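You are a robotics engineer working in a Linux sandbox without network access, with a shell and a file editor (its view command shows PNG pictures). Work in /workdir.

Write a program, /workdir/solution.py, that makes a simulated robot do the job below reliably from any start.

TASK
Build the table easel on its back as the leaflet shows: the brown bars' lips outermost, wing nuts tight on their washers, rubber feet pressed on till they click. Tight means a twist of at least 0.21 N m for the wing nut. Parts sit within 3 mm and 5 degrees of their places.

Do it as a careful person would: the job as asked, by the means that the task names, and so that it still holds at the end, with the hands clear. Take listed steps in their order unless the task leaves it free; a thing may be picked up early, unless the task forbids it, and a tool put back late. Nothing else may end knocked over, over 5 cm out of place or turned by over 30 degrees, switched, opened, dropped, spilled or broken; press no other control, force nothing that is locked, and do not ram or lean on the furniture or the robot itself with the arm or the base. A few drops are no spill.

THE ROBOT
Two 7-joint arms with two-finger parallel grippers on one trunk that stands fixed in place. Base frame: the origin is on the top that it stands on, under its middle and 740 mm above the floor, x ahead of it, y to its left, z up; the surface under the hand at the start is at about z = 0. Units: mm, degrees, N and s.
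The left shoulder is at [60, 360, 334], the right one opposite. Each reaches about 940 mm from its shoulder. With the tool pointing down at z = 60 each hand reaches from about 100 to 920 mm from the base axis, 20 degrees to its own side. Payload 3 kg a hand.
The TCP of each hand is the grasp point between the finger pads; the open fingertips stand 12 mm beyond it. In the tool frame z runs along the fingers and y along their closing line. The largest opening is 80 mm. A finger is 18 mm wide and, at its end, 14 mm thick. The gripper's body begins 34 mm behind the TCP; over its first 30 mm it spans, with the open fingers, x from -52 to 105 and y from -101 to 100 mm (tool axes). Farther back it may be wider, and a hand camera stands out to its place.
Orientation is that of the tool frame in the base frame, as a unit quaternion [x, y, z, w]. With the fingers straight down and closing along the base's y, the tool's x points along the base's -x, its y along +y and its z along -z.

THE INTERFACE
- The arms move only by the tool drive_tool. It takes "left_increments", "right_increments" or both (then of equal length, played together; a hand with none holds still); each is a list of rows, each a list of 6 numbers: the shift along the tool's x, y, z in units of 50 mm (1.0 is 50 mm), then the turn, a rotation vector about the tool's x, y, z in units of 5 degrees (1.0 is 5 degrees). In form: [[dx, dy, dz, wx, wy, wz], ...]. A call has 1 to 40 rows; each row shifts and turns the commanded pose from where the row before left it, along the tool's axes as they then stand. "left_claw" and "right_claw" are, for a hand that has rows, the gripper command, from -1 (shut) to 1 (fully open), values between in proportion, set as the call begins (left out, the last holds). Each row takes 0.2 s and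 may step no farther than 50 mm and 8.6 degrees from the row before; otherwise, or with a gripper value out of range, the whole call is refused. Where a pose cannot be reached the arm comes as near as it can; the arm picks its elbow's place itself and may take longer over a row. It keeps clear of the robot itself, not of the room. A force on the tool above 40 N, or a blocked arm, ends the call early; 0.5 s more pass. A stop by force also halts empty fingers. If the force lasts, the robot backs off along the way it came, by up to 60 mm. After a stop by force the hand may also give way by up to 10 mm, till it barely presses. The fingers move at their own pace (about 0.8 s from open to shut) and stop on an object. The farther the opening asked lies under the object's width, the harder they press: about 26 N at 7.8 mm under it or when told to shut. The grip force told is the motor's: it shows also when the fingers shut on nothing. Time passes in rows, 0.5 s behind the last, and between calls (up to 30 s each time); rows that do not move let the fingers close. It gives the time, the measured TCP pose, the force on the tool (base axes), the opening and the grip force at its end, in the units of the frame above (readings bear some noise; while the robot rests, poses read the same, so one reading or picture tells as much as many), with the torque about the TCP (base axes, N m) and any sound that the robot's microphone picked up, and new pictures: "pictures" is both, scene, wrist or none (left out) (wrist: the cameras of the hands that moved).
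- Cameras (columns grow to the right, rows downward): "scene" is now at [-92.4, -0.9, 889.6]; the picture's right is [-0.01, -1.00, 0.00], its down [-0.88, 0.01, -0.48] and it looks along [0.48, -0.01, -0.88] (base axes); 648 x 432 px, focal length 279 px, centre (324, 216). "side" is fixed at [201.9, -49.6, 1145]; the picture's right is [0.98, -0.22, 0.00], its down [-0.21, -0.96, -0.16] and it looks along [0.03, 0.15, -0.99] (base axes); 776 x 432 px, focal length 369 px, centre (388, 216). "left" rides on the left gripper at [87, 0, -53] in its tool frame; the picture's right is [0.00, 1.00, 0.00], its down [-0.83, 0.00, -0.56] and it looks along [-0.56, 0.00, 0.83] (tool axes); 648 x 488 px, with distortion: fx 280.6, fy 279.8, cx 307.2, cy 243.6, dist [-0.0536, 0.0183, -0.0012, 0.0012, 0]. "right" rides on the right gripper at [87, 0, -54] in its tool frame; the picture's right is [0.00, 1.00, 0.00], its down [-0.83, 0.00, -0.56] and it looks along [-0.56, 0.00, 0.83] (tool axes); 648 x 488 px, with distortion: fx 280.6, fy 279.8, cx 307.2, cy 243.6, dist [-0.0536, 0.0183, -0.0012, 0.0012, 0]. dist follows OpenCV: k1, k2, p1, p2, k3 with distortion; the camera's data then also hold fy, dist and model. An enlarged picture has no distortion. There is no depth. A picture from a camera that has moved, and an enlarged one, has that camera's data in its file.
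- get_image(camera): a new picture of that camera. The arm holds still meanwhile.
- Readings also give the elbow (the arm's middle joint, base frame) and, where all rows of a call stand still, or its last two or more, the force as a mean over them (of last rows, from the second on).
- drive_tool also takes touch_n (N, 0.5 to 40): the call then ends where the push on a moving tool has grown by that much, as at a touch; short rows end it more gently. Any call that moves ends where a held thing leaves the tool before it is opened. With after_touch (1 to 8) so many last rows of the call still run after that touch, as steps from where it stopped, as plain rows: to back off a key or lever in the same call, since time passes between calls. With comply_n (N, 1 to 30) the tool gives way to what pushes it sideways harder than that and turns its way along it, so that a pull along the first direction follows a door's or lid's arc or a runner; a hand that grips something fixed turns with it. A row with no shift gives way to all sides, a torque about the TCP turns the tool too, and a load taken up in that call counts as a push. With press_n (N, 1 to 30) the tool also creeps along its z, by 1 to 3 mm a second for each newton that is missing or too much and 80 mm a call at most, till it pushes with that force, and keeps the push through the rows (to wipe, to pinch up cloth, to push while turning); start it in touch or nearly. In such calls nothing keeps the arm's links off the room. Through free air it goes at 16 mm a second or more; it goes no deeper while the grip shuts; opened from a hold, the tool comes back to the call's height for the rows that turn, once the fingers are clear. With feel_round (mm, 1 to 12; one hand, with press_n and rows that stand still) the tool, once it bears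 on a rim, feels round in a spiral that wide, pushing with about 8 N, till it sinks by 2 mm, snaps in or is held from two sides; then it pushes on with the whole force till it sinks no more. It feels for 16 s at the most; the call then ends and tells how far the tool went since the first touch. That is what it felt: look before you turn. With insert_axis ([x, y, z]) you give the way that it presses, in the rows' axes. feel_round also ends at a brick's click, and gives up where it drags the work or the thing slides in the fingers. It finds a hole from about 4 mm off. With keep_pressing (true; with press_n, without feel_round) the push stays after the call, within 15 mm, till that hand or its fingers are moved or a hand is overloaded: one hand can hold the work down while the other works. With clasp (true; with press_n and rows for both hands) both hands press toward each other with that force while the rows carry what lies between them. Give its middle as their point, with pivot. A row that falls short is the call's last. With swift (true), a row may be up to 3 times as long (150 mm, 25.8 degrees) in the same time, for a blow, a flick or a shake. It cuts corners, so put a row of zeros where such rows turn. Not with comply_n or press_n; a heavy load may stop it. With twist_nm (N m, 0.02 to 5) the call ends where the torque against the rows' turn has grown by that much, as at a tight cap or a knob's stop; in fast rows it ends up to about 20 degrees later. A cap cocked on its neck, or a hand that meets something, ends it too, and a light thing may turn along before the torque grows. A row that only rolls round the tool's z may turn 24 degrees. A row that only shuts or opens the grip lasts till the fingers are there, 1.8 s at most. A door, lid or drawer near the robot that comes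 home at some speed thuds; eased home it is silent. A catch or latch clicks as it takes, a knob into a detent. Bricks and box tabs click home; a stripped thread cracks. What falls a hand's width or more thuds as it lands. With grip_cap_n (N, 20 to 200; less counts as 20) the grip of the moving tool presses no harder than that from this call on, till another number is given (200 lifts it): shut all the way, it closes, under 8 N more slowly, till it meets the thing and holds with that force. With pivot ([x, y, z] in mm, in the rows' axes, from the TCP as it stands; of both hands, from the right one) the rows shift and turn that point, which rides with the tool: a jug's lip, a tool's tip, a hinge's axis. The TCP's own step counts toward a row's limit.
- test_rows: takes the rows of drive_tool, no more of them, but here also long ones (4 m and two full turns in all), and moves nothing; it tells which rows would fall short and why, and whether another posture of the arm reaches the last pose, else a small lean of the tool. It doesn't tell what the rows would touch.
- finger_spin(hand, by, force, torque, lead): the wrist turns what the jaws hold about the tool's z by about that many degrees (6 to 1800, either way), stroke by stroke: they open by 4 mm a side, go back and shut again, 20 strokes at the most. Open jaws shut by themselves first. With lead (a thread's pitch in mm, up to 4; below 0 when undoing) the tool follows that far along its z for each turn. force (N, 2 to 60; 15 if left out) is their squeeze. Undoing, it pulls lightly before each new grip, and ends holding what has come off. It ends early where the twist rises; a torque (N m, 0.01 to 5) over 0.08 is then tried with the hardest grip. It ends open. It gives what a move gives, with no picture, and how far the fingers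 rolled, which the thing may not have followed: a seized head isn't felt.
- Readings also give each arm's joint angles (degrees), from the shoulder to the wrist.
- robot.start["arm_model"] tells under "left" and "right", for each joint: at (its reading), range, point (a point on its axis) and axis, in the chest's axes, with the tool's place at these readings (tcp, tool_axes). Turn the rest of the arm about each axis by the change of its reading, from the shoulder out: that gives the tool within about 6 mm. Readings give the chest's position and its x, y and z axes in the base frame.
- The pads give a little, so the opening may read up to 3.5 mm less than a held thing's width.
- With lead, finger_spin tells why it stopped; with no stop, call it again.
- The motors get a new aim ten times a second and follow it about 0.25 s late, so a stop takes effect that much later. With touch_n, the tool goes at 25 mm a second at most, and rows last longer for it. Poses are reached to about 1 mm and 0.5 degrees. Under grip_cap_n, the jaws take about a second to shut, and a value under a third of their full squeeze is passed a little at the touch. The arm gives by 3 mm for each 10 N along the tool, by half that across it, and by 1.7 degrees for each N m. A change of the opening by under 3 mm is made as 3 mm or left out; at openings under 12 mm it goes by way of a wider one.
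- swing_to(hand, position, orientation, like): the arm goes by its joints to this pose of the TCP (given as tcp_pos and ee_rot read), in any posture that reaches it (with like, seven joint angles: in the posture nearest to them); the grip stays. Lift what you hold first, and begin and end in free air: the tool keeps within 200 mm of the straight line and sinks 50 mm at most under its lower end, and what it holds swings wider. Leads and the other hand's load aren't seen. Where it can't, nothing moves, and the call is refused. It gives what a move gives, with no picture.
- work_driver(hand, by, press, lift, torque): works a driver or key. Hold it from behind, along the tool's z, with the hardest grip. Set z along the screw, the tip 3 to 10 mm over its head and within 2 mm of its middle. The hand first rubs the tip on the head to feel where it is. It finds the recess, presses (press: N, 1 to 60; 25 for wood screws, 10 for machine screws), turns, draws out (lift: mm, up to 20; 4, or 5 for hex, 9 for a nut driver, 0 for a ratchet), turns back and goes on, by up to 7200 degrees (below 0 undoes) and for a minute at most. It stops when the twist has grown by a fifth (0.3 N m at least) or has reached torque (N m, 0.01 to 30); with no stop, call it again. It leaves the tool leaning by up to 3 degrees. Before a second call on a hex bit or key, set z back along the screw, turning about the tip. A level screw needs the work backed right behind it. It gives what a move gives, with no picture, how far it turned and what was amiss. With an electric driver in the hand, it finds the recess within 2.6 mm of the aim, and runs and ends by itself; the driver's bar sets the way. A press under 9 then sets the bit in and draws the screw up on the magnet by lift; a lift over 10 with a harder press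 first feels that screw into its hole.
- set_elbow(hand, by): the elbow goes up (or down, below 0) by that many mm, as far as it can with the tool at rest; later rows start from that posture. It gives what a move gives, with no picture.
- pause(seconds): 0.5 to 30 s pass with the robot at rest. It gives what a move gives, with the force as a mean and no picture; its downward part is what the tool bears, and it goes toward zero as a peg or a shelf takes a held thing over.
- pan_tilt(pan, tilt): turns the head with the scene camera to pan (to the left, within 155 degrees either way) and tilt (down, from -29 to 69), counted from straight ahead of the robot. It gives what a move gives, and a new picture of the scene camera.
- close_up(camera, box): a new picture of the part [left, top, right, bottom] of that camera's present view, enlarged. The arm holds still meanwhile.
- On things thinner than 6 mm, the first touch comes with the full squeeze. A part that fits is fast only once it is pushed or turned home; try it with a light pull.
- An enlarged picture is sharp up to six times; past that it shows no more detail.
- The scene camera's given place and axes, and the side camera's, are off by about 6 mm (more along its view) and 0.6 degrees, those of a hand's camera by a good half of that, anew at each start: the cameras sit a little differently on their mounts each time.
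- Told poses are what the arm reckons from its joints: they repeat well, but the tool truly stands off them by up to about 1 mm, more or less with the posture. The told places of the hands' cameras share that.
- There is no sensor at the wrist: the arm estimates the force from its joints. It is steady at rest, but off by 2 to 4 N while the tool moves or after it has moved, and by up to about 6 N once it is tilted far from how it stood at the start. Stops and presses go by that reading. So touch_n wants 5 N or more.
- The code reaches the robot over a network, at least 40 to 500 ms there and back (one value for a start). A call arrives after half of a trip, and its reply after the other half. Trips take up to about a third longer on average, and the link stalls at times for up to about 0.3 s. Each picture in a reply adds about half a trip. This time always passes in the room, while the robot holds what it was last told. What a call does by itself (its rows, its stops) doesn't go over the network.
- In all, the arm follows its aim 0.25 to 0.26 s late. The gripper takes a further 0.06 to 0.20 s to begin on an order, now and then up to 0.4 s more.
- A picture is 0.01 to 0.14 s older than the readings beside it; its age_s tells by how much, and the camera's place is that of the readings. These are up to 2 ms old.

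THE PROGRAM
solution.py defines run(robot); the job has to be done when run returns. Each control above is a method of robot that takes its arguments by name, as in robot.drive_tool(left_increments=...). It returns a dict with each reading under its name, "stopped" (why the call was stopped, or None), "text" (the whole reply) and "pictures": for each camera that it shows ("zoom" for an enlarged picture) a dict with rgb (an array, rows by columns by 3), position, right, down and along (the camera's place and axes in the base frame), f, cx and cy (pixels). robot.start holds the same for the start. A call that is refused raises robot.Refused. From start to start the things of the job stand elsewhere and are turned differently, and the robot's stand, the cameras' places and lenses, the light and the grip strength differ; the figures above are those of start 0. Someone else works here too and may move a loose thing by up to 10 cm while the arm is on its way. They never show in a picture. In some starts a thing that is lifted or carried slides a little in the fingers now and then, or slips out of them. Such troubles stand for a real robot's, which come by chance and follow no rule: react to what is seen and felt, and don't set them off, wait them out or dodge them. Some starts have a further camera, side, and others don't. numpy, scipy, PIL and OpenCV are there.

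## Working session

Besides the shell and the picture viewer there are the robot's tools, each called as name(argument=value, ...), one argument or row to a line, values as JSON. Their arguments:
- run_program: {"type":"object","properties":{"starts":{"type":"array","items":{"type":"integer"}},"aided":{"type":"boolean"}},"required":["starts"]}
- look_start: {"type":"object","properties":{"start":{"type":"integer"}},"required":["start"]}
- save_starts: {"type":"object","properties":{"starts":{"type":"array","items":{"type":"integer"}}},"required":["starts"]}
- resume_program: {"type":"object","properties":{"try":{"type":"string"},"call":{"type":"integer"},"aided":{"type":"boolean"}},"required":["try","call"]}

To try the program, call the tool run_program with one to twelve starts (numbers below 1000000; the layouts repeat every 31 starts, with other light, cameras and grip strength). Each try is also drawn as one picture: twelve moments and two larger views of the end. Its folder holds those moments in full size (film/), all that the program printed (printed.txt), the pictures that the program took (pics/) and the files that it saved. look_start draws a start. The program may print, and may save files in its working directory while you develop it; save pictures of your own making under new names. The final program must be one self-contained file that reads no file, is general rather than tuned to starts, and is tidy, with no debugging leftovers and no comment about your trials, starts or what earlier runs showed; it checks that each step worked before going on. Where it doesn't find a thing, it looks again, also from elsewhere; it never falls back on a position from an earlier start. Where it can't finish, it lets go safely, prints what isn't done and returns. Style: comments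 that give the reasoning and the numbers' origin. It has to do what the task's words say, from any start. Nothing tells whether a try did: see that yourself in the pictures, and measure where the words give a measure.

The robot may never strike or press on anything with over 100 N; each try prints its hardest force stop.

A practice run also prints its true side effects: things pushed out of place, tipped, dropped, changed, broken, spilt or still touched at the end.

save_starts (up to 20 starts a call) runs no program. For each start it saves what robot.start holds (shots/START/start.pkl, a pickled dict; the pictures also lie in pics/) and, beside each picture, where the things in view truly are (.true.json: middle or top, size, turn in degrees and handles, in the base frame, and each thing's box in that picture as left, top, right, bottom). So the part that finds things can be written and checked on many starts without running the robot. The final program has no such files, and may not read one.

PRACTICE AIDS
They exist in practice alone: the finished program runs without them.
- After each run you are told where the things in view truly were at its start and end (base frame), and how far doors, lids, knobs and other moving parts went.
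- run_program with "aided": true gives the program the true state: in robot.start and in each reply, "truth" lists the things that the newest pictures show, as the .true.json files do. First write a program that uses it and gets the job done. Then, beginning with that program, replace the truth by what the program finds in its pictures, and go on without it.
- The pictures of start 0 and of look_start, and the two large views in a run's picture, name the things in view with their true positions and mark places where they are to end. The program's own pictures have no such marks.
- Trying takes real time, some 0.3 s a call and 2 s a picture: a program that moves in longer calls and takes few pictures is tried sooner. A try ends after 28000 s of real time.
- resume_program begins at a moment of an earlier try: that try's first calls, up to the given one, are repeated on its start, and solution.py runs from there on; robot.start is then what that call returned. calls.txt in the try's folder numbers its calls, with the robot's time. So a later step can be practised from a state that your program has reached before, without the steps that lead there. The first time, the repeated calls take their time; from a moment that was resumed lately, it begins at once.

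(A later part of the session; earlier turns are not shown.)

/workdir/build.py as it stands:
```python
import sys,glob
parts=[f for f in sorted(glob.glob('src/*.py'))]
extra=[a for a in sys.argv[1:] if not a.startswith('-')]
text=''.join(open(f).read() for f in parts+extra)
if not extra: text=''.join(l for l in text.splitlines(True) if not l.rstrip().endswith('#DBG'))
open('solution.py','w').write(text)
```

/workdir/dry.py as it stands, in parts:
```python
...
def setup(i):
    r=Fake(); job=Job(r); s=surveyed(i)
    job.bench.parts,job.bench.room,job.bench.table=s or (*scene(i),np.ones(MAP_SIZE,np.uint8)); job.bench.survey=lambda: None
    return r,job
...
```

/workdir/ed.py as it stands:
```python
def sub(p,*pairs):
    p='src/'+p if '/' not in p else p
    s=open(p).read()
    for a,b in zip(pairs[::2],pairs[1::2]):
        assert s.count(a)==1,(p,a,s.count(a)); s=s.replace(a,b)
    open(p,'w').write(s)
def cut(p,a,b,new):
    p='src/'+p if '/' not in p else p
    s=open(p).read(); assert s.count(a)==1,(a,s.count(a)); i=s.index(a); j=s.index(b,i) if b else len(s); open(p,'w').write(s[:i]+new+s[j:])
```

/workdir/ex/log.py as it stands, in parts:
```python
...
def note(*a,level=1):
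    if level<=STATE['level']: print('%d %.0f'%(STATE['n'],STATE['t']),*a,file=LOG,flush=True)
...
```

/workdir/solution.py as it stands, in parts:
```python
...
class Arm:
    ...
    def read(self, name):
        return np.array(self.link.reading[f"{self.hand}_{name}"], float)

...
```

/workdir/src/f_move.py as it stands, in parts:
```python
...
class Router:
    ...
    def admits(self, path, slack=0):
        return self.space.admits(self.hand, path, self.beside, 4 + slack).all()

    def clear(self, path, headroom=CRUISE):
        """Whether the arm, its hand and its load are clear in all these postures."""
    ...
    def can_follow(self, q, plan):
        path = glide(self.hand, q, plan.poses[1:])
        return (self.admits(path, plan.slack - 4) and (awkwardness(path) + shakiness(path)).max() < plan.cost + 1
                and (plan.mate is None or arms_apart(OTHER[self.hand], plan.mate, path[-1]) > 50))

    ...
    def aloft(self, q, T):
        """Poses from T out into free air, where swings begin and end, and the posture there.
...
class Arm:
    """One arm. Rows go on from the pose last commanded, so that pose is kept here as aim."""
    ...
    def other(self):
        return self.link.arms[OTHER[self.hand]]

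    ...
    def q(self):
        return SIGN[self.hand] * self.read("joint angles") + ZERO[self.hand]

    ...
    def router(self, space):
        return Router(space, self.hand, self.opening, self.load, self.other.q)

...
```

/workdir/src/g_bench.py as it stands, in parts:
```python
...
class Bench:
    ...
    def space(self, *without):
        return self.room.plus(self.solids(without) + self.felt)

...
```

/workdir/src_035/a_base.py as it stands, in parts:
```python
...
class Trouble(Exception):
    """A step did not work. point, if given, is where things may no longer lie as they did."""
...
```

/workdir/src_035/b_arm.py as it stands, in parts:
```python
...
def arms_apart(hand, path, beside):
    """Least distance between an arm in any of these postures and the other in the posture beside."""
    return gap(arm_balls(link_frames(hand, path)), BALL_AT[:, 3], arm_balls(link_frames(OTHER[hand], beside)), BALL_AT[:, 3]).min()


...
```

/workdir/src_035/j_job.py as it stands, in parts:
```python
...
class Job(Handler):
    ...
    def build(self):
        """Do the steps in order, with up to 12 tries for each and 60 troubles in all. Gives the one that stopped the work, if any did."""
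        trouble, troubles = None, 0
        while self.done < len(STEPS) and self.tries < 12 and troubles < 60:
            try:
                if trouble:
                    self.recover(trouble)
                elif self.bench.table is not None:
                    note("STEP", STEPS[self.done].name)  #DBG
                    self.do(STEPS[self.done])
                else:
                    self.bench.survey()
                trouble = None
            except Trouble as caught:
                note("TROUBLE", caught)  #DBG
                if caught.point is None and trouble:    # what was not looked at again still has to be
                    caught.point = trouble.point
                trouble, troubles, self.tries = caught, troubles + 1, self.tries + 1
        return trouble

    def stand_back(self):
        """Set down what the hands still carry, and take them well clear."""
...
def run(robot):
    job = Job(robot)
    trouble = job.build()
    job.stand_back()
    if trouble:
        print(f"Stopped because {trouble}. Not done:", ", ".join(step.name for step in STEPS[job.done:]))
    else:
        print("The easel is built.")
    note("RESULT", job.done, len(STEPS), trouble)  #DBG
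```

View /workdir/pics/a.png

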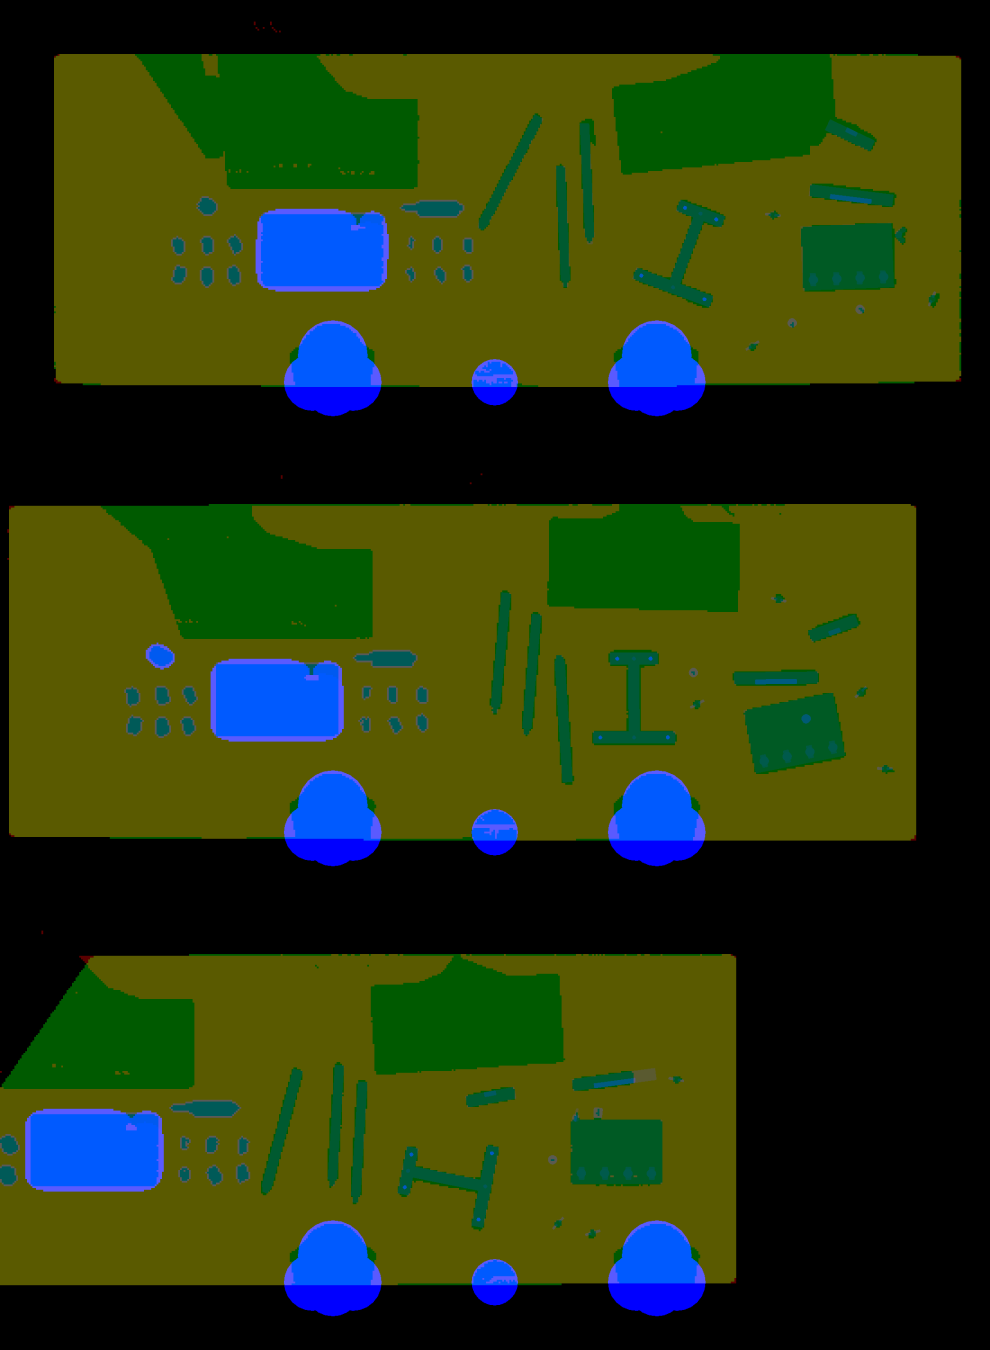

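```bash
cd /workdir && cat > e5.py <<'EOF'
from ed import *
sub('j_job.py','''            except Trouble as caught:
                note("TROUBLE", caught)  #DBG
                if caught.point is None and trouble:    # what was not looked at again still has to be
                    caught.point = trouble.point
                trouble, troubles, self.tries = caught, troubles + 1, self.tries + 1
''','''            except (Trouble, ValueError, cv2.error) as caught:      # a picture that no fit can use is a failed try as well
                note("TROUBLE", caught)  #DBG
                points = [getattr(event, "point", None) for event in (caught, trouble)]
                # What was not looked at again after the last trouble still has to be.
                trouble = Trouble(str(caught), next((point for point in points if point is not None), None))
                troubles, self.tries = troubles + 1, self.tries + 1
''','''    trouble = job.build()
    job.stand_back()
''','''    try:
        trouble = job.build()
    finally:
        job.stand_back()
''')
EOF
python e5.py; (OMP_NUM_THREADS=1 timeout 500 python dry.py 19 21 27 5 2>&1 | grep -v NOYAW > d0.txt &  OMP_NUM_THREADS=1 timeout 500 python dry.py 29 10 28 7 2>&1 | grep -v NOYAW > d1.txt; wait); cat d0.txt d1.txt
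```

```text
19 done 19 None cpu 83 {'rows': 2157, 'swing': 33} [frame r 300,80,-120] l r l r r l l l l [frame l 325,80,-90] l l [frame l 250,80,29] r r [frame r 300,120,-90] [nut r 460,-197,0 makeshift 53/-36 slack 0] l r [nut l 364,-169,0 makeshift 32/-36 slack 0] r r [foot r 329,-118,44 makeshift 18/54 slack 0] l [frame r 250,120,90] <limit [  38.   26.   24. -129.  -22.  151.   34.] [  46.    6.   16. -140.   -3.  146.  160.]> r
21 done 19 None cpu 35 {'rows': 1796, 'swing': 62} l l l r r [frame l 275,40,0] r r r r r r l l [frame l 300,0,-120] r r r r [frame r 275,0,119] r! [frame r 275,0,180] r
27 done 19 None cpu 109 {'rows': 2109, 'swing': 78} [frame r 275,40,-149] l r r r l l l l l r l [frame r 300,160,180] l l [frame r 275,80,-149] l r r r [frame r 400,320,59] r! [frame l 225,-80,-149] r <the left arm found no way> r <the left arm found no way> r <the left arm found no way> [frame l 250,0,-149] l
5 done 19 None cpu 38 {'rows': 1733, 'swing': 45} [frame r 300,40,-120] l r l r r l r! l l [frame l 300,80,-90] r l r r r r [nut l 192,-41,45 makeshift 12/-36 slack 0] l r [frame r 475,-360,90] r r
29 done 19 None cpu 29 {'rows': 1845, 'swing': 68} [frame l 450,0,180] r r r r r r r r r r l [frame l 325,-40,180] r l [nut r 381,-259,0 makeshift 32/0 slack 0] l l [nut r 379,-301,45 makeshift 32/0 slack 0] l l r [frame r 300,-80,180] r
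10 done 19 None cpu 73 {'rows': 2076, 'swing': 32} [frame r 275,40,-149] l r l r l l l l l r l [frame l 300,0,-59] l l r l [nut r 411,-248,135 makeshift 8/54 slack 6] l r! [frame l 250,40,150] r [frame l 275,80,90] r
28 done 19 None cpu 52 {'rows': 2003, 'swing': 41} l r r r [bar l 388,59,135 makeshift 24/0 slack 0] r [frame r 300,40,90] l l l l l r r r [frame l 300,40,-30] r l [frame l 300,40,90] [nut l 190,37,90 makeshift 12/-36 slack 0] r l [frame r 475,-360,90] r [foot l 412,-192,135] r
7 done 19 None cpu 54 {'rows': 2003, 'swing': 47} [frame r 325,80,-90] l r l r r l r l l l l [frame r 275,160,-30] r r [nut r 456,-46,-108] [nut r 373,25,180] r l [frame r 300,120,29] [nut l 376,-36,0 makeshift 32/-20 slack 0] l l [frame r 475,-240,119] r [frame r 275,320,90] r
```

```bash
cd /workdir && cat > t48.py <<'EOF'
from dry import *
r,job=setup(27)
_t=Arm.travel
def travel(self,space,*plans):
    try: return _t(self,space,*plans)
    except Stuck:
        print('stuck',self.hand,'q',self.q.round(),'aim',self.aim[:3,3].round(),'other',self.other.q.round(),self.other.aim[:3,3].round(),self.other.anchored)
        R=self.router(space)
        for p in plans:
            print(' plan',p.poses[0][:3,3].round(),p.path[0].round(),'cost %.1f'%p.cost,'apart %.0f'%arms_apart(self.hand,p.path,self.other.q),'admits',R.admits(p.path[:1]),'clear',R.clear(p.path[:1],8),'aloft',R.aloft(p.path[0],p.poses[0])[1].round(), R.can_follow(p.path[0],p))
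        pickle.dump((self.q,self.other.q,plans,space.heights,space.tall,self.hand),open('st27.pkl','wb'))
        raise
Arm.travel=travel
job.build()
EOF
OMP_NUM_THREADS=1 timeout 500 python t48.py 2>&1 | grep -v NOYAW
```

```text
stuck left q [  29.  -24.    9. -130.    3.   87.  -48.] aim [330. 590. 400.] other [ 50.  52.   7. -80.   6.  79.  57.] [336.  95.  80.] True
 plan [167. -58.  81.] [-102.   13.   23. -150.  -16.  161.   28.] cost 1.6 apart 56 admits True clear True aloft [-102.   13.   23. -150.  -16.  161.   28.] True
 plan [167. -58.  81.] [-106.   13.   27. -150.  -19.  161. -149.] cost 1.8 apart 56 admits True clear True aloft [-106.   13.   27. -149.  -18.  161. -150.] True
```

```bash
cd /workdir && rm -rf src_036 && cp -r src src_036 && python build.py ex/log.py && python -c "import ast;ast.parse(open('solution.py').read())" && wc -l solution.py
```

```text
2778 solution.py
```

run_program(
  starts=[253,267,259,265,266,277,269,275,255,264,270,278],
  aided=true,
)

```text
start 253: the program ran to its end; ended at 1617 s after 989 calls; force stops 0; side effects: none; picture: runs/036_start253/film.png
truly, at the start (base frame, mm): easel back frame middle [255.0, 61.0, 25.0], turned -93.0 degrees; easel leg middle [269.0, 224.0, 6.0], turned -11.0 degrees; easel leg middle [307.0, 405.0, 6.0], turned 20.0 degrees; easel mast middle [341.0, 513.0, 6.0], turned 178.0 degrees; canvas ledge middle [534.0, -322.0, 16.0], turned -81.0 degrees; top clamp bar middle [186.0, -425.0, 12.0], turned -23.0 degrees; easel washer middle [264.0, -134.0, 18.0], turned 92.0 degrees; easel washer middle [265.0, -186.0, 18.0], turned 92.0 degrees; easel washer middle [267.0, -238.0, 18.0], turned 92.0 degrees; easel washer middle [268.0, -289.0, 18.0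], turned 92.0 degrees; wing nut middle [422.0, -108.0, 9.0], turned 137.0 degrees; wing nut middle [103.0, -185.0, 9.0], turned 70.0 degrees; wing nut middle [455.0, -311.0, 9.0], turned 18.0 degrees; wing nut middle [48.0, -73.0, 9.0], turned -53.0 degrees; rubber foot middle [363.0, -91.0, 8.0], turned -171.0 degrees; rubber foot middle [371.0, -152.0, 19.0], turned 23.0 degrees
truly, at the end (base frame, mm): easel back frame middle [475.0, -356.0, 25.0], turned 91.0 degrees; easel leg middle [414.0, -382.0, 20.0], turned -154.0 degrees; easel leg middle [537.0, -381.0, 20.0], turned -5.0 degrees; easel mast middle [474.0, -319.0, 20.0], turned 91.0 degrees; canvas ledge middle [477.0, -444.0, 42.0], turned 1.0 degrees; top clamp bar middle [474.0, -269.0, 38.0], turned 1.0 degrees; easel washer middle [401.0, -445.0, 39.0], turned 97.0 degrees; easel washer middle [551.0, -443.0, 39.0], turned -117.0 degrees; easel washer middle [437.0, -270.0, 39.0], turned 92.0 degrees; easel washer middle [511.0, -269.0, 39.0], turned 91.0 degrees; wing nut middle [401.0, -445.0, 48.0], turned 97.0 degrees; wing nut middle [551.0, -443.0, 48.0], turned 113.0 degrees; wing nut middle [437.0, -269.0, 48.0], turned 98.0 degrees; wing nut middle [511.0, -268.0, 48.0], turned -84.0 degrees; rubber foot middle [388.0, -509.0, 20.0], turned -11.0 degrees; rubber foot middle [565.0, -507.0, 20.0], turned 13.0 degrees

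start 267: the program ran to its end; ended at 1913 s after 1034 calls; force stops 0; side effects: none; picture: runs/036_start267/film.png
truly, at the start (base frame, mm): easel back frame middle [206.0, 189.0, 25.0], turned -14.0 degrees; easel leg middle [306.0, 359.0, 6.0], turned -5.0 degrees; easel leg middle [371.0, 417.0, 6.0], turned 0.0 degrees; easel mast middle [345.0, 512.0, 6.0], turned 19.0 degrees; canvas ledge middle [394.0, -87.0, 16.0], turned -75.0 degrees; top clamp bar middle [472.0, -218.0, 12.0], turned 74.0 degrees; easel washer middle [174.0, -117.0, 18.0], turned 107.0 degrees; easel washer middle [189.0, -166.0, 18.0], turned 107.0 degrees; easel washer middle [205.0, -216.0, 18.0], turned 107.0 degrees; easel washer middle [220.0, -266.0, 18.0], turned 107.0 degrees; wing nut middle [192.0, -375.0, 9.0], turned -65.0 degrees; wing nut middle [384.0, -317.0, 9.0], turned -44.0 degrees; wing nut middle [470.0, -321.0, 9.0], turned 82.0 degrees; wing nut middle [632.0, -174.0, 9.0], turned 132.0 degrees; rubber foot middle [265.0, -75.0, 19.0], turned -141.0 degrees; rubber foot middle [415.0, -273.0, 10.0], turned 6.0 degrees
truly, at the end (base frame, mm): easel back frame middle [249.0, 159.0, 25.0], turned 91.0 degrees; easel leg middle [189.0, 133.0, 20.0], turned -158.0 degrees; easel leg middle [312.0, 136.0, 20.0], turned 174.0 degrees; easel mast middle [249.0, 196.0, 20.0], turned 91.0 degrees; canvas ledge middle [251.0, 71.0, 42.0], turned 1.0 degrees; top clamp bar middle [248.0, 246.0, 38.0], turned 1.0 degrees; wing nut middle [326.0, 73.0, 48.0], turned 90.0 degrees; rubber foot middle [164.0, 6.0, 20.0], turned -11.0 degrees; rubber foot middle [342.0, 10.0, 20.0], turned -167.0 degrees; black paint pan middle [304.0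, 609.0, 6.0], turned -92.0 degrees; watercolour brush middle [386.0, 690.0, 15.0], turned 0.0 degrees; purple paint pan middle [244.0, 609.0, 6.0], turned -81.0 degrees; blue paint pan middle [306.0, 676.0, 6.0], turned -90.0 degrees; light switch rocker middle [736.0, -586.0, 403.0], turned to 7.0 degrees (shut -7.0, open 7.0); second light switch rocker middle [736.0, -613.0, 403.0], turned to 7.0 degrees (shut -7.0, open 7.0); brush rest middle [385.0, 675.0, 9.0], turned -90.0 degrees
truly, parts that move: light switch rocker turns from -7 (shut) to 7 (open) degrees: 7 at the start, 7 to 7 on the way, 7 at the end; second light switch rocker turns from -7 (shut) to 7 (open) degrees: 7 at the start, 7 to 7 on the way, 7 at the end

start 259: the program ran to its end; ended at 2458 s after 1623 calls; force stops 0; side effects: none; picture: runs/036_start259/film.png
truly, at the start (base frame, mm): easel back frame middle [293.0, -427.0, 25.0], turned -20.0 degrees; easel leg middle [442.0, -206.0, 6.0], turned 5.0 degrees; easel leg middle [345.0, -153.0, 6.0], turned 5.0 degrees; easel mast middle [464.0, -33.0, 6.0], turned 152.0 degrees; canvas ledge middle [416.0, -793.0, 16.0], turned -97.0 degrees; top clamp bar middle [549.0, -790.0, 12.0], turned -115.0 degrees; easel washer middle [228.0, -709.0, 18.0], turned 92.0 degrees; easel washer middle [230.0, -761.0, 18.0], turned 92.0 degrees; easel washer middle [232.0, -813.0, 18.0], turned 92.0 degrees; easel washer middle [235.0, -865.0, 18.0], turned 92.0 degrees; wing nut middle [372.0, -619.0, 9.0], turned 84.0 degrees; wing nut middle [81.0, -574.0, 9.0], turned 123.0 degrees; wing nut middle [327.0, -903.0, 5.0], turned 174.0 degrees; wing nut middle [185.0, -973.0, 9.0], turned 156.0 degrees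; rubber foot middle [132.0, -662.0, 10.0], turned -69.0 degrees; rubber foot middle [162.0, -813.0, 10.0], turned -4.0 degrees
truly, at the end (base frame, mm): easel back frame middle [324.0, -79.0, 25.0], turned -179.0 degrees; easel leg middle [349.0, -140.0, 20.0], turned 112.0 degrees; easel leg middle [289.0, -264.0, 9.0], turned 45.0 degrees; easel mast middle [287.0, -80.0, 20.0], turned -180.0 degrees; canvas ledge middle [416.0, -793.0, 16.0], turned -97.0 degrees; top clamp bar middle [549.0, -790.0, 12.0], turned -115.0 degrees; easel washer middle [228.0, -709.0, 18.0], turned 92.0 degrees; easel washer middle [230.0, -761.0, 18.0], turned 92.0 degrees; easel washer middle [232.0, -813.0, 18.0], turned 92.0 degrees; easel washer middle [235.0, -865.0, 18.0], turned 92.0 degrees; wing nut middle [372.0, -619.0, 9.0], turned 84.0 degrees; wing nut middle [81.0, -574.0, 9.0], turned 123.0 degrees; wing nut middle [327.0, -903.0, 5.0], turned 174.0 degrees; wing nut middle [185.0, -973.0, 9.0], turned 156.0 degrees; rubber foot middle [132.0, -662.0, 10.0], turned -69.0 degrees; rubber foot middle [162.0, -813.0, 10.0], turned -4.0 degrees

start 265: the program ran to its end; ended at 2816 s after 1857 calls; force stops 0; side effects: none; picture: runs/036_start265/film.png
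truly, at the start (base frame, mm): easel back frame middle [269.0, -367.0, 25.0], turned -139.0 degrees; easel leg middle [415.0, -193.0, 6.0], turned 5.0 degrees; easel leg middle [368.0, -114.0, 6.0], turned 10.0 degrees; easel mast middle [337.0, -37.0, 6.0], turned -177.0 degrees; canvas ledge middle [453.0, -792.0, 16.0], turned -69.0 degrees; top clamp bar middle [570.0, -784.0, 12.0], turned 116.0 degrees; easel washer middle [242.0, -692.0, 18.0], turned 90.0 degrees; easel washer middle [242.0, -744.0, 18.0], turned 90.0 degrees; easel washer middle [242.0, -796.0, 18.0], turned 90.0 degrees; easel washer middle [242.0, -848.0, 18.0], turned 90.0 degrees; wing nut middle [342.0, -763.0, 18.0], turned 106.0 degrees; wing nut middle [272.0, -626.0, 9.0], turned -118.0 degrees; wing nut middle [74.0, -854.0, 9.0], turned 101.0 degrees; wing nut middle [291.0, -540.0, 9.0], turned 68.0 degrees; rubber foot middle [435.0, -522.0, 10.0], turned 170.0 degrees; rubber foot middle [107.0, -720.0, 10.0], turned -163.0 degrees
truly, at the end (base frame, mm): easel back frame middle [251.0, -79.0, 25.0], turned -180.0 degrees; easel leg middle [277.0, -140.0, 20.0], turned -97.0 degrees; easel leg middle [276.0, -17.0, 20.0], turned 102.0 degrees; easel mast middle [213.0, -79.0, 20.0], turned -180.0 degrees; canvas ledge middle [338.0, -78.0, 42.0], turned 90.0 degrees; top clamp bar middle [163.0, -79.0, 38.0], turned 90.0 degrees; easel washer middle [338.0, -153.0, 39.0], turned 0.0 degrees; easel washer middle [337.0, -3.0, 39.0], turned -37.0 degrees; easel washer middle [164.0, -115.0, 39.0], turned 7.0 degrees; easel washer middle [163.0, -43.0, 39.0], turned -178.0 degrees; wing nut middle [164.0, -116.0, 48.0], turned -170.0 degrees; wing nut middle [338.0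, -3.0, 48.0], turned 144.0 degrees; wing nut middle [163.0, -42.0, 48.0], turned -170.0 degrees; wing nut middle [339.0, -153.0, 48.0], turned 7.0 degrees; rubber foot middle [403.0, -166.0, 20.0], turned 78.0 degrees; rubber foot middle [402.0, 11.0, 20.0], turned 103.0 degrees

start 266: the program ran to its end; ended at 2429 s after 1482 calls; force stops 0; side effects: colours leaflet was pushed out of place; picture: runs/036_start266/film.png
truly, at the start (base frame, mm): easel back frame middle [269.0, -374.0, 25.0], turned -175.0 degrees; easel leg middle [305.0, -176.0, 6.0], turned 6.0 degrees; easel leg middle [422.0, -118.0, 6.0], turned -2.0 degrees; easel mast middle [297.0, -28.0, 6.0], turned 171.0 degrees; canvas ledge middle [410.0, -871.0, 16.0], turned 104.0 degrees; top clamp bar middle [503.0, -748.0, 12.0], turned -58.0 degrees; easel washer middle [238.0, -666.0, 18.0], turned 83.0 degrees; easel washer middle [231.0, -718.0, 18.0], turned 83.0 degrees; easel washer middle [225.0, -770.0, 18.0], turned 83.0 degrees; easel washer middle [218.0, -821.0, 18.0], turned 83.0 degrees; wing nut middle [107.0, -643.0, 9.0], turned 132.0 degrees; wing nut middle [249.0, -913.0, 9.0], turned -92.0 degrees; wing nut middle [330.0, -671.0, 18.0], turned -70.0 degrees; wing nut middle [79.0, -781.0, 9.0], turned 1.0 degrees; rubber foot middle [107.0, -531.0, 10.0], turned 65.0 degrees; rubber foot middle [51.0, -722.0, 10.0], turned -107.0 degrees
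truly, at the end (base frame, mm): easel back frame middle [201.0, -40.0, 25.0], turned 150.0 degrees; easel leg middle [252.0, 1.0, 20.0], turned -123.0 degrees; easel leg middle [191.0, -106.0, 20.0], turned -110.0 degrees; easel mast middle [168.0, -22.0, 20.0], turned 150.0 degrees; canvas ledge middle [277.0, -84.0, 42.0], turned 60.0 degrees; top clamp bar middle [124.0, 3.0, 38.0], turned 60.0 degrees; easel washer middle [239.0, -149.0, 39.0], turned -29.0 degrees; easel washer middle [314.0, -19.0, 39.0], turned 151.0 degrees; easel washer middle [106.0, -29.0, 39.0], turned 148.0 degrees; easel washer middle [143.0, 35.0, 39.0], turned 173.0 degrees; wing nut middle [314.0, -19.0, 48.0], turned -24.0 degrees; wing nut middle [143.0, 35.0, 48.0], turned 160.0 degrees; wing nut middle [239.0, -149.0, 48.0], turned 163.0 degrees; wing nut middle [106.0, -29.0, 48.0], turned 158.0 degrees; rubber foot middle [109.0, -457.0, 8.0], turned -47.0 degrees; rubber foot middle [287.0, -193.0, 20.0], turned -132.0 degrees

start 277: the program ran to its end; ended at 1695 s after 1061 calls; force stops 0; side effects: none; picture: runs/036_start277/film.png
truly, at the start (base frame, mm): easel back frame middle [262.0, -355.0, 25.0], turned 8.0 degrees; easel leg middle [396.0, -178.0, 6.0], turned 2.0 degrees; easel leg middle [348.0, -135.0, 6.0], turned 5.0 degrees; easel mast middle [242.0, -55.0, 6.0], turned 164.0 degrees; canvas ledge middle [501.0, -759.0, 16.0], turned 174.0 degrees; top clamp bar middle [349.0, -594.0, 12.0], turned 82.0 degrees; easel washer middle [242.0, -692.0, 18.0], turned 90.0 degrees; easel washer middle [242.0, -744.0, 18.0], turned 90.0 degrees; easel washer middle [242.0, -796.0, 18.0], turned 90.0 degrees; easel washer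 middle [242.0, -848.0, 18.0], turned 90.0 degrees; wing nut middle [324.0, -676.0, 18.0], turned -165.0 degrees; wing nut middle [286.0, -580.0, 9.0], turned -178.0 degrees; wing nut middle [410.0, -419.0, 9.0], turned 115.0 degrees; wing nut middle [409.0, -596.0, 9.0], turned 95.0 degrees; rubber foot middle [150.0, -519.0, 10.0], turned 5.0 degrees; rubber foot middle [256.0, -933.0, 10.0], turned 160.0 degrees
truly, at the end (base frame, mm): easel back frame middle [277.0, -80.0, 25.0], turned -180.0 degrees; easel leg middle [302.0, -18.0, 20.0], turned -89.0 degrees; easel leg middle [302.0, -141.0, 20.0], turned -108.0 degrees; easel mast middle [240.0, -80.0, 20.0], turned -179.0 degrees; canvas ledge middle [365.0, -79.0, 42.0], turned 90.0 degrees; top clamp bar middle [189.0, -80.0, 38.0], turned 90.0 degrees; easel washer middle [365.0, -154.0, 39.0], turned 0.0 degrees; easel washer middle [364.0, -4.0, 39.0], turned -180.0 degrees; easel washer middle [189.0, -117.0, 39.0], turned 180.0 degrees; easel washer middle [189.0, -43.0, 39.0], turned 179.0 degrees; wing nut middle [190.0, -44.0, 48.0], turned -1.0 degrees; wing nut middle [365.0, -155.0, 48.0], turned 168.0 degrees; wing nut middle [364.0, -5.0, 48.0], turned 5.0 degrees; wing nut middle [190.0, -118.0, 48.0], turned -178.0 degrees; rubber foot middle [428.0, 9.0, 20.0], turned -78.0 degrees; rubber foot middle [429.0, -168.0, 20.0], turned 78.0 degrees

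start 269: the program ran to its end; ended at 1804 s after 1130 calls; force stops 0; side effects: none; picture: runs/036_start269/film.png
truly, at the start (base frame, mm): easel back frame middle [265.0, -162.0, 25.0], turned -5.0 degrees; easel leg middle [338.0, 17.0, 6.0], turned 0.0 degrees; easel leg middle [344.0, 82.0, 6.0], turned -1.0 degrees; easel mast middle [360.0, 157.0, 6.0], turned -170.0 degrees; canvas ledge middle [73.0, -518.0, 16.0], turned 108.0 degrees; top clamp bar middle [426.0, -736.0, 12.0], turned -9.0 degrees; easel washer middle [264.0, -500.0, 18.0], turned 93.0 degrees; easel washer middle [267.0, -552.0, 18.0], turned 93.0 degrees; easel washer middle [270.0, -604.0, 18.0], turned 93.0 degrees; easel washer middle [272.0, -656.0, 18.0], turned 93.0 degrees; wing nut middle [405.0, -211.0, 9.0], turned -2.0 degrees; wing nut middle [518.0, -516.0, 9.0], turned -125.0 degrees; wing nut middle [366.0, -380.0, 9.0], turned 142.0 degrees; wing nut middle [246.0, -291.0, 9.0], turned 24.0 degrees; rubber foot middle [360.0, -295.0, 10.0], turned 18.0 degrees; rubber foot middle [382.0, -656.0, 19.0], turned -146.0 degrees
truly, at the end (base frame, mm): easel back frame middle [252.0, 1.0, 25.0], turned 180.0 degrees; easel leg middle [276.0, -61.0, 20.0], turned -88.0 degrees; easel leg middle [277.0, 62.0, 20.0], turned -109.0 degrees; easel mast middle [215.0, 1.0, 20.0], turned 180.0 degrees; canvas ledge middle [339.0, 0.0, 42.0], turned 90.0 degrees; top clamp bar middle [164.0, 1.0, 38.0], turned 89.0 degrees; easel washer middle [339.0, -75.0, 39.0], turned -3.0 degrees; easel washer middle [340.0, 75.0, 39.0], turned -3.0 degrees; easel washer middle [164.0, -36.0, 39.0], turned 156.0 degrees; easel washer middle [165.0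, 39.0, 39.0], turned 180.0 degrees; wing nut middle [339.0, -75.0, 48.0], turned -178.0 degrees; wing nut middle [165.0, 38.0, 48.0], turned 17.0 degrees; wing nut middle [164.0, -36.0, 48.0], turned -175.0 degrees; wing nut middle [340.0, 75.0, 48.0], turned 176.0 degrees; rubber foot middle [403.0, 88.0, 20.0], turned -78.0 degrees; rubber foot middle [403.0, -90.0, 20.0], turned -103.0 degrees

start 275: the program ran to its end; ended at 1716 s after 1082 calls; force stops 1, the hardest at 40 N; side effects: none; picture: runs/036_start275/film.png
truly, at the start (base frame, mm): easel back frame middle [221.0, 93.0, 25.0], turned -143.0 degrees; easel leg middle [469.0, 285.0, 6.0], turned 9.0 degrees; easel leg middle [282.0, 349.0, 6.0], turned -5.0 degrees; easel mast middle [388.0, 490.0, 6.0], turned -3.0 degrees; canvas ledge middle [478.0, -289.0, 16.0], turned 172.0 degrees; top clamp bar middle [123.0, -152.0, 12.0], turned -98.0 degrees; easel washer middle [242.0, -192.0, 18.0], turned 90.0 degrees; easel washer middle [242.0, -244.0, 18.0], turned 90.0 degrees; easel washer middle [242.0, -296.0, 18.0], turned 90.0 degrees; easel washer middle [242.0, -348.0, 18.0], turned 90.0 degrees; wing nut middle [349.0, -275.0, 18.0], turned 124.0 degrees; wing nut middle [232.0, -131.0, 9.0], turned -62.0 degrees; wing nut middle [422.0, -401.0, 9.0], turned 41.0 degrees; wing nut middle [334.0, -93.0, 9.0], turned -119.0 degrees; rubber foot middle [479.0, -372.0, 10.0], turned -176.0 degrees; rubber foot middle [290.0, -84.0, 10.0], turned -68.0 degrees
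truly, at the end (base frame, mm): easel back frame middle [227.0, -79.0, 25.0], turned -150.0 degrees; easel leg middle [278.0, -119.0, 20.0], turned 80.0 degrees; easel leg middle [217.0, -13.0, 20.0], turned 128.0 degrees; easel mast middle [194.0, -98.0, 20.0], turned -150.0 degrees; canvas ledge middle [302.0, -35.0, 42.0], turned 120.0 degrees; top clamp bar middle [151.0, -122.0, 38.0], turned 120.0 degrees; easel washer middle [340.0, -99.0, 39.0], turned -151.0 degrees; easel washer middle [264.0, 30.0, 39.0], turned 61.0 degrees; easel washer middle [170.0, -155.0, 39.0], turned 34.0 degrees; easel washer middle [133.0, -91.0, 39.0], turned -6.0 degrees; wing nut middle [132.0, -91.0, 48.0], turned -140.0 degrees; wing nut middle [264.0, 30.0, 48.0], turned 29.0 degrees; wing nut middle [170.0, -155.0, 48.0], turned -160.0 degrees; wing nut middle [340.0, -99.0, 48.0], turned -155.0 degrees; rubber foot middle [313.0, 74.0, 20.0], turned 132.0 degrees; rubber foot middle [401.0, -80.0, 20.0], turned 108.0 degrees

start 255: the program ran to its end; ended at 276 s after 161 calls; force stops 0; side effects: none; picture: runs/036_start255/film.png
truly, at the start (base frame, mm): easel back frame middle [295.0, 179.0, 25.0], turned -18.0 degrees; easel leg middle [292.0, 369.0, 6.0], turned -18.0 degrees; easel leg middle [338.0, 466.0, 6.0], turned 7.0 degrees; easel mast middle [227.0, 525.0, 6.0], turned -177.0 degrees; canvas ledge middle [420.0, -82.0, 16.0], turned -88.0 degrees; top clamp bar middle [437.0, -304.0, 12.0], turned -64.0 degrees; easel washer middle [242.0, -92.0, 18.0], turned 90.0 degrees; easel washer middle [242.0, -144.0, 18.0], turned 90.0 degrees; easel washer middle [242.0, -196.0, 18.0], turned 90.0 degrees; easel washer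 middle [242.0, -248.0, 18.0], turned 90.0 degrees; wing nut middle [378.0, -184.0, 5.0], turned -110.0 degrees; wing nut middle [113.0, -91.0, 9.0], turned -161.0 degrees; wing nut middle [166.0, -204.0, 9.0], turned -27.0 degrees; wing nut middle [105.0, 16.0, 9.0], turned -21.0 degrees; rubber foot middle [197.0, 18.0, 10.0], turned -98.0 degrees; rubber foot middle [485.0, -102.0, 10.0], turned 144.0 degrees
truly, at the end (base frame, mm): easel back frame middle [332.0, 80.0, 25.0], turned -94.0 degrees; easel leg middle [309.0, 228.0, 6.0], turned -1.0 degrees; easel leg middle [338.0, 466.0, 6.0], turned 7.0 degrees; easel mast middle [330.0, 42.0, 20.0], turned -93.0 degrees; canvas ledge middle [420.0, -82.0, 16.0], turned -88.0 degrees; top clamp bar middle [437.0, -304.0, 12.0], turned -64.0 degrees; easel washer middle [242.0, -92.0, 18.0], turned 90.0 degrees; easel washer middle [242.0, -144.0, 18.0], turned 90.0 degrees; easel washer middle [242.0, -196.0, 18.0], turned 90.0 degrees; easel washer middle [242.0, -248.0, 18.0], turned 90.0 degrees; wing nut middle [378.0, -184.0, 5.0], turned -110.0 degrees; wing nut middle [113.0, -91.0, 9.0], turned -161.0 degrees; wing nut middle [166.0, -204.0, 9.0], turned -27.0 degrees; wing nut middle [105.0, 16.0, 9.0], turned -21.0 degrees; rubber foot middle [197.0, 18.0, 10.0], turned -98.0 degrees; rubber foot middle [485.0, -102.0, 10.0], turned 144.0 degrees

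start 264: the program ran to its end; ended at 2265 s after 1275 calls; force stops 0; side effects: none; picture: runs/036_start264/film.png
truly, at the start (base frame, mm): easel back frame middle [337.0, 221.0, 25.0], turned 174.0 degrees; easel leg middle [367.0, 350.0, 6.0], turned 1.0 degrees; easel leg middle [359.0, 408.0, 6.0], turned -6.0 degrees; easel mast middle [395.0, 496.0, 6.0], turned -9.0 degrees; canvas ledge middle [243.0, 7.0, 16.0], turned -149.0 degrees; top clamp bar middle [597.0, -186.0, 12.0], turned -28.0 degrees; easel washer middle [242.0, -142.0, 18.0], turned 90.0 degrees; easel washer middle [242.0, -194.0, 18.0], turned 90.0 degrees; easel washer middle [242.0, -246.0, 18.0], turned 90.0 degrees; easel washer middle [242.0, -298.0, 18.0], turned 90.0 degrees; wing nut middle [408.0, -289.0, 9.0], turned -5.0 degrees; wing nut middle [378.0, -202.0, 5.0], turned -66.0 degrees; wing nut middle [366.0, 9.0, 9.0], turned -100.0 degrees; wing nut middle [172.0, -189.0, 9.0], turned -108.0 degrees; rubber foot middle [423.0, -327.0, 10.0], turned -176.0 degrees; rubber foot middle [492.0, -173.0, 10.0], turned -171.0 degrees
truly, at the end (base frame, mm): easel back frame middle [200.0, 39.0, 25.0], turned 120.0 degrees; easel leg middle [160.0, -14.0, 20.0], turned -151.0 degrees; easel leg middle [266.0, 49.0, 20.0], turned -158.0 degrees; easel mast middle [181.0, 72.0, 20.0], turned 120.0 degrees; canvas ledge middle [244.0, -36.0, 42.0], turned 30.0 degrees; top clamp bar middle [156.0, 115.0, 38.0], turned 29.0 degrees; easel washer middle [179.0, -74.0, 39.0], turned 118.0 degrees; easel washer middle [309.0, 2.0, 39.0], turned 117.0 degrees; easel washer middle [124.0, 97.0, 39.0], turned 142.0 degrees; easel washer middle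 [188.0, 133.0, 39.0], turned -58.0 degrees; wing nut middle [124.0, 96.0, 48.0], turned 124.0 degrees; wing nut middle [188.0, 133.0, 48.0], turned 123.0 degrees; wing nut middle [179.0, -74.0, 48.0], turned 122.0 degrees; wing nut middle [309.0, 1.0, 48.0], turned -55.0 degrees; rubber foot middle [353.0, -46.0, 20.0], turned -138.0 degrees; rubber foot middle [200.0, -137.0, 20.0], turned 18.0 degrees

start 270: the program ran to its end; ended at 1831 s after 1113 calls; force stops 0; side effects: none; picture: runs/036_start270/film.png
truly, at the start (base frame, mm): easel back frame middle [312.0, -41.0, 25.0], turned -38.0 degrees; easel leg middle [354.0, 210.0, 6.0], turned 3.0 degrees; easel leg middle [258.0, 259.0, 6.0], turned 8.0 degrees; easel mast middle [210.0, 145.0, 6.0], turned 169.0 degrees; canvas ledge middle [428.0, -401.0, 16.0], turned 80.0 degrees; top clamp bar middle [600.0, -379.0, 12.0], turned 8.0 degrees; easel washer middle [238.0, -297.0, 18.0], turned 91.0 degrees; easel washer middle [239.0, -349.0, 18.0], turned 91.0 degrees; easel washer middle [240.0, -401.0, 18.0], turned 91.0 degrees; easel washer middle [240.0, -453.0, 18.0], turned 91.0 degrees; wing nut middle [136.0, -518.0, 9.0], turned 146.0 degrees; wing nut middle [331.0, -440.0, 18.0], turned -40.0 degrees; wing nut middle [180.0, -225.0, 9.0], turned 28.0 degrees; wing nut middle [340.0, -229.0, 9.0], turned -4.0 degrees; rubber foot middle [393.0, -261.0, 10.0], turned -26.0 degrees; rubber foot middle [266.0, -220.0, 10.0], turned -73.0 degrees
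truly, at the end (base frame, mm): easel back frame middle [276.0, 40.0, 25.0], turned 91.0 degrees; easel leg middle [215.0, 15.0, 20.0], turned -154.0 degrees; easel leg middle [338.0, 16.0, 20.0], turned 153.0 degrees; easel mast middle [275.0, 77.0, 20.0], turned 91.0 degrees; canvas ledge middle [277.0, -48.0, 42.0], turned 1.0 degrees; top clamp bar middle [276.0, 127.0, 38.0], turned 1.0 degrees; easel washer middle [202.0, -49.0, 39.0], turned -82.0 degrees; easel washer middle [352.0, -47.0, 39.0], turned -113.0 degrees; easel washer middle [238.0, 127.0, 39.0], turned 66.0 degrees; easel washer middle [313.0, 128.0, 39.0], turned -81.0 degrees; wing nut middle [312.0, 128.0, 48.0], turned -78.0 degrees; wing nut middle [352.0, -47.0, 48.0], turned -94.0 degrees; wing nut middle [202.0, -48.0, 48.0], turned 96.0 degrees; wing nut middle [238.0, 127.0, 48.0], turned -87.0 degrees; rubber foot middle [189.0, -112.0, 20.0], turned -12.0 degrees; rubber foot middle [366.0, -110.0, 20.0], turned 13.0 degrees

start 278: the program ran to its end; ended at 2235 s after 1078 calls; force stops 1, the hardest at 40 N; side effects: none; picture: runs/036_start278/film.png
truly, at the start (base frame, mm): easel back frame middle [295.0, 127.0, 25.0], turned -124.0 degrees; easel leg middle [396.0, 315.0, 6.0], turned 7.0 degrees; easel leg middle [319.0, 400.0, 6.0], turned 13.0 degrees; easel mast middle [306.0, 475.0, 6.0], turned 6.0 degrees; canvas ledge middle [425.0, -236.0, 16.0], turned -92.0 degrees; top clamp bar middle [514.0, -260.0, 12.0], turned 179.0 degrees; easel washer middle [250.0, -197.0, 18.0], turned 88.0 degrees; easel washer middle [248.0, -249.0, 18.0], turned 88.0 degrees; easel washer middle [246.0, -301.0, 18.0], turned 88.0 degrees;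 easel washer middle [243.0, -353.0, 18.0], turned 88.0 degrees; wing nut middle [374.0, -65.0, 9.0], turned -143.0 degrees; wing nut middle [425.0, -65.0, 9.0], turned 84.0 degrees; wing nut middle [333.0, -107.0, 9.0], turned 91.0 degrees; wing nut middle [154.0, -243.0, 9.0], turned 144.0 degrees; rubber foot middle [199.0, -445.0, 10.0], turned -93.0 degrees; rubber foot middle [315.0, -441.0, 10.0], turned -93.0 degrees
truly, at the end (base frame, mm): easel back frame middle [248.0, -83.0, 25.0], turned -151.0 degrees; easel leg middle [300.0, -124.0, 20.0], turned 94.0 degrees; easel leg middle [240.0, -16.0, 20.0], turned 131.0 degrees; easel mast middle [216.0, -101.0, 20.0], turned -150.0 degrees; canvas ledge middle [325.0, -39.0, 42.0], turned 119.0 degrees; top clamp bar middle [173.0, -125.0, 38.0], turned 120.0 degrees; easel washer middle [361.0, -105.0, 39.0], turned -175.0 degrees; easel washer middle [288.0, 26.0, 39.0], turned -148.0 degrees; easel washer middle [191.0, -158.0, 39.0], turned -146.0 degrees; easel washer middle [154.0, -94.0, 39.0], turned -152.0 degrees; wing nut middle [361.0, -105.0, 48.0], turned 34.0 degrees; wing nut middle [190.0, -158.0, 48.0], turned -161.0 degrees; wing nut middle [288.0, 26.0, 48.0], turned -150.0 degrees; wing nut middle [154.0, -93.0, 48.0], turned -133.0 degrees; rubber foot middle [337.0, 70.0, 20.0], turned 132.0 degrees; rubber foot middle [423.0, -86.0, 20.0], turned 107.0 degrees
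```

```bash
cd /workdir; for s in 253 267 259 265 266 277 269 275 255 264 270 278; do echo "== $s L$((s%31)) $(grep -c TROUBLE runs/036_start$s/log.txt) troubles; $(grep -h 'RESULT\|END\|CRASH' runs/036_start$s/log.txt | tr '\n' ' ' | cut -c1-200)"; grep TROUBLE runs/036_start$s/log.txt | awk '{n=$1; $1="";$2="";$3=""; if($0==p){c++}else{printf "%s%s:%s", (c>0?" x"c+1"; ":"; "), n,$0; c=0}; p=$0} END{print (c>0?" x"c+1:"")}' | sed 's/  */ /g' | cut -c1-1100; done
```

```text
== 253 L5 2 troubles; 989 1617 RESULT 19 19 None 989 1617 END cpu 83 
; 226: the top bar has slid too far in the fingers; 914: the foot had been moved
== 267 L19 2 troubles; 1034 1913 RESULT 19 19 None 1034 1913 END cpu 123 
; 156: the fingers did not close on the part as they should; 775: something was in the fingers' way
== 259 L11 13 troubles; 1623 2458 RESULT 2 19 no leg could be reached 1623 2458 END cpu 174 
; 125: a part slipped out of the fingers; 294: no leg could be reached x6; 1147: something was in the fingers' way; 1298: no leg could be reached; 1323: the left arm fell short or met something; 1357: the leg had been moved; 1482: no leg could be reached x2
== 265 L17 18 troubles; 1857 2816 RESULT 19 19 None 1857 2816 END cpu 281 
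; 250: a part slipped out of the fingers; 436: the washer was not where it had been x6; 919: the nut 3 is not on its stud; 1050: no nut could be reached; 1210: the nut was not where it had been x6; 1492: the nut had been moved; 1522: the nut 4 is not on its stud; 1773: a part slipped out of the fingers
== 266 L18 20 troubles; 1482 2428 RESULT 18 19 no foot could be reached 1482 2428 END cpu 182 
; 152: a part slipped out of the fingers x2; 672: the nut 1 is off its stud; 925: something was in the fingers' way x4; 1235: a part slipped out of the fingers; 1340: no foot could be reached x12
== 277 L29 13 troubles; 1061 1695 RESULT 18 19 the left arm fell short or met something 1061 1695 END cpu 64 
; 889: the foot 1 did not click; 1038: the left arm fell short or met something x12
== 269 L21 6 troubles; 1130 1804 RESULT 19 19 None 1130 1804 END cpu 122 
; 386: the washer had been moved; 392: the washer was not where it had been; 826: the fingers came down on a nut's wing; 989: the left arm found no way; 1012: the frame does not sit in the fingers as it should; 1047: the left arm found no way
== 275 L27 3 troubles; 1082 1716 RESULT 19 19 None 1082 1716 END cpu 148 
; 164: a part slipped out of the fingers; 552: the left arm fell short or met something; 806: the nut was not where it had been
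== 255 L7 12 troubles; 161 276 RESULT 1 19 no place was found for the easel 161 276 END cpu 80 
; 115: the fingers did not close on the part as they should; 149: the first leg has slid too far in the fingers; 159: no place was found for the easel x10
== 264 L16 6 troubles; 1275 2265 RESULT 19 19 None 1275 2265 END cpu 159 
; 91: the fingers did not close on the part as they should; 337: the top bar would not go over its pins; 858: a part slipped out of the fingers x4
== 270 L22 5 troubles; 1113 1831 RESULT 19 19 None 1113 1831 END cpu 105 
; 328: the washer lies otherwise than it seemed; 368: the washer was not where it had been; 557: the fingers did not close on the part as they should x2; 845: the nut 4 is off its stud
== 278 L30 3 troubles; 1078 2235 RESULT 19 19 None 1078 2235 END cpu 102 
; 850: the foot 1 has slid too far in the fingers; 887: the left arm found no way; 992: the foot 2 has slid too far in the fingers
```

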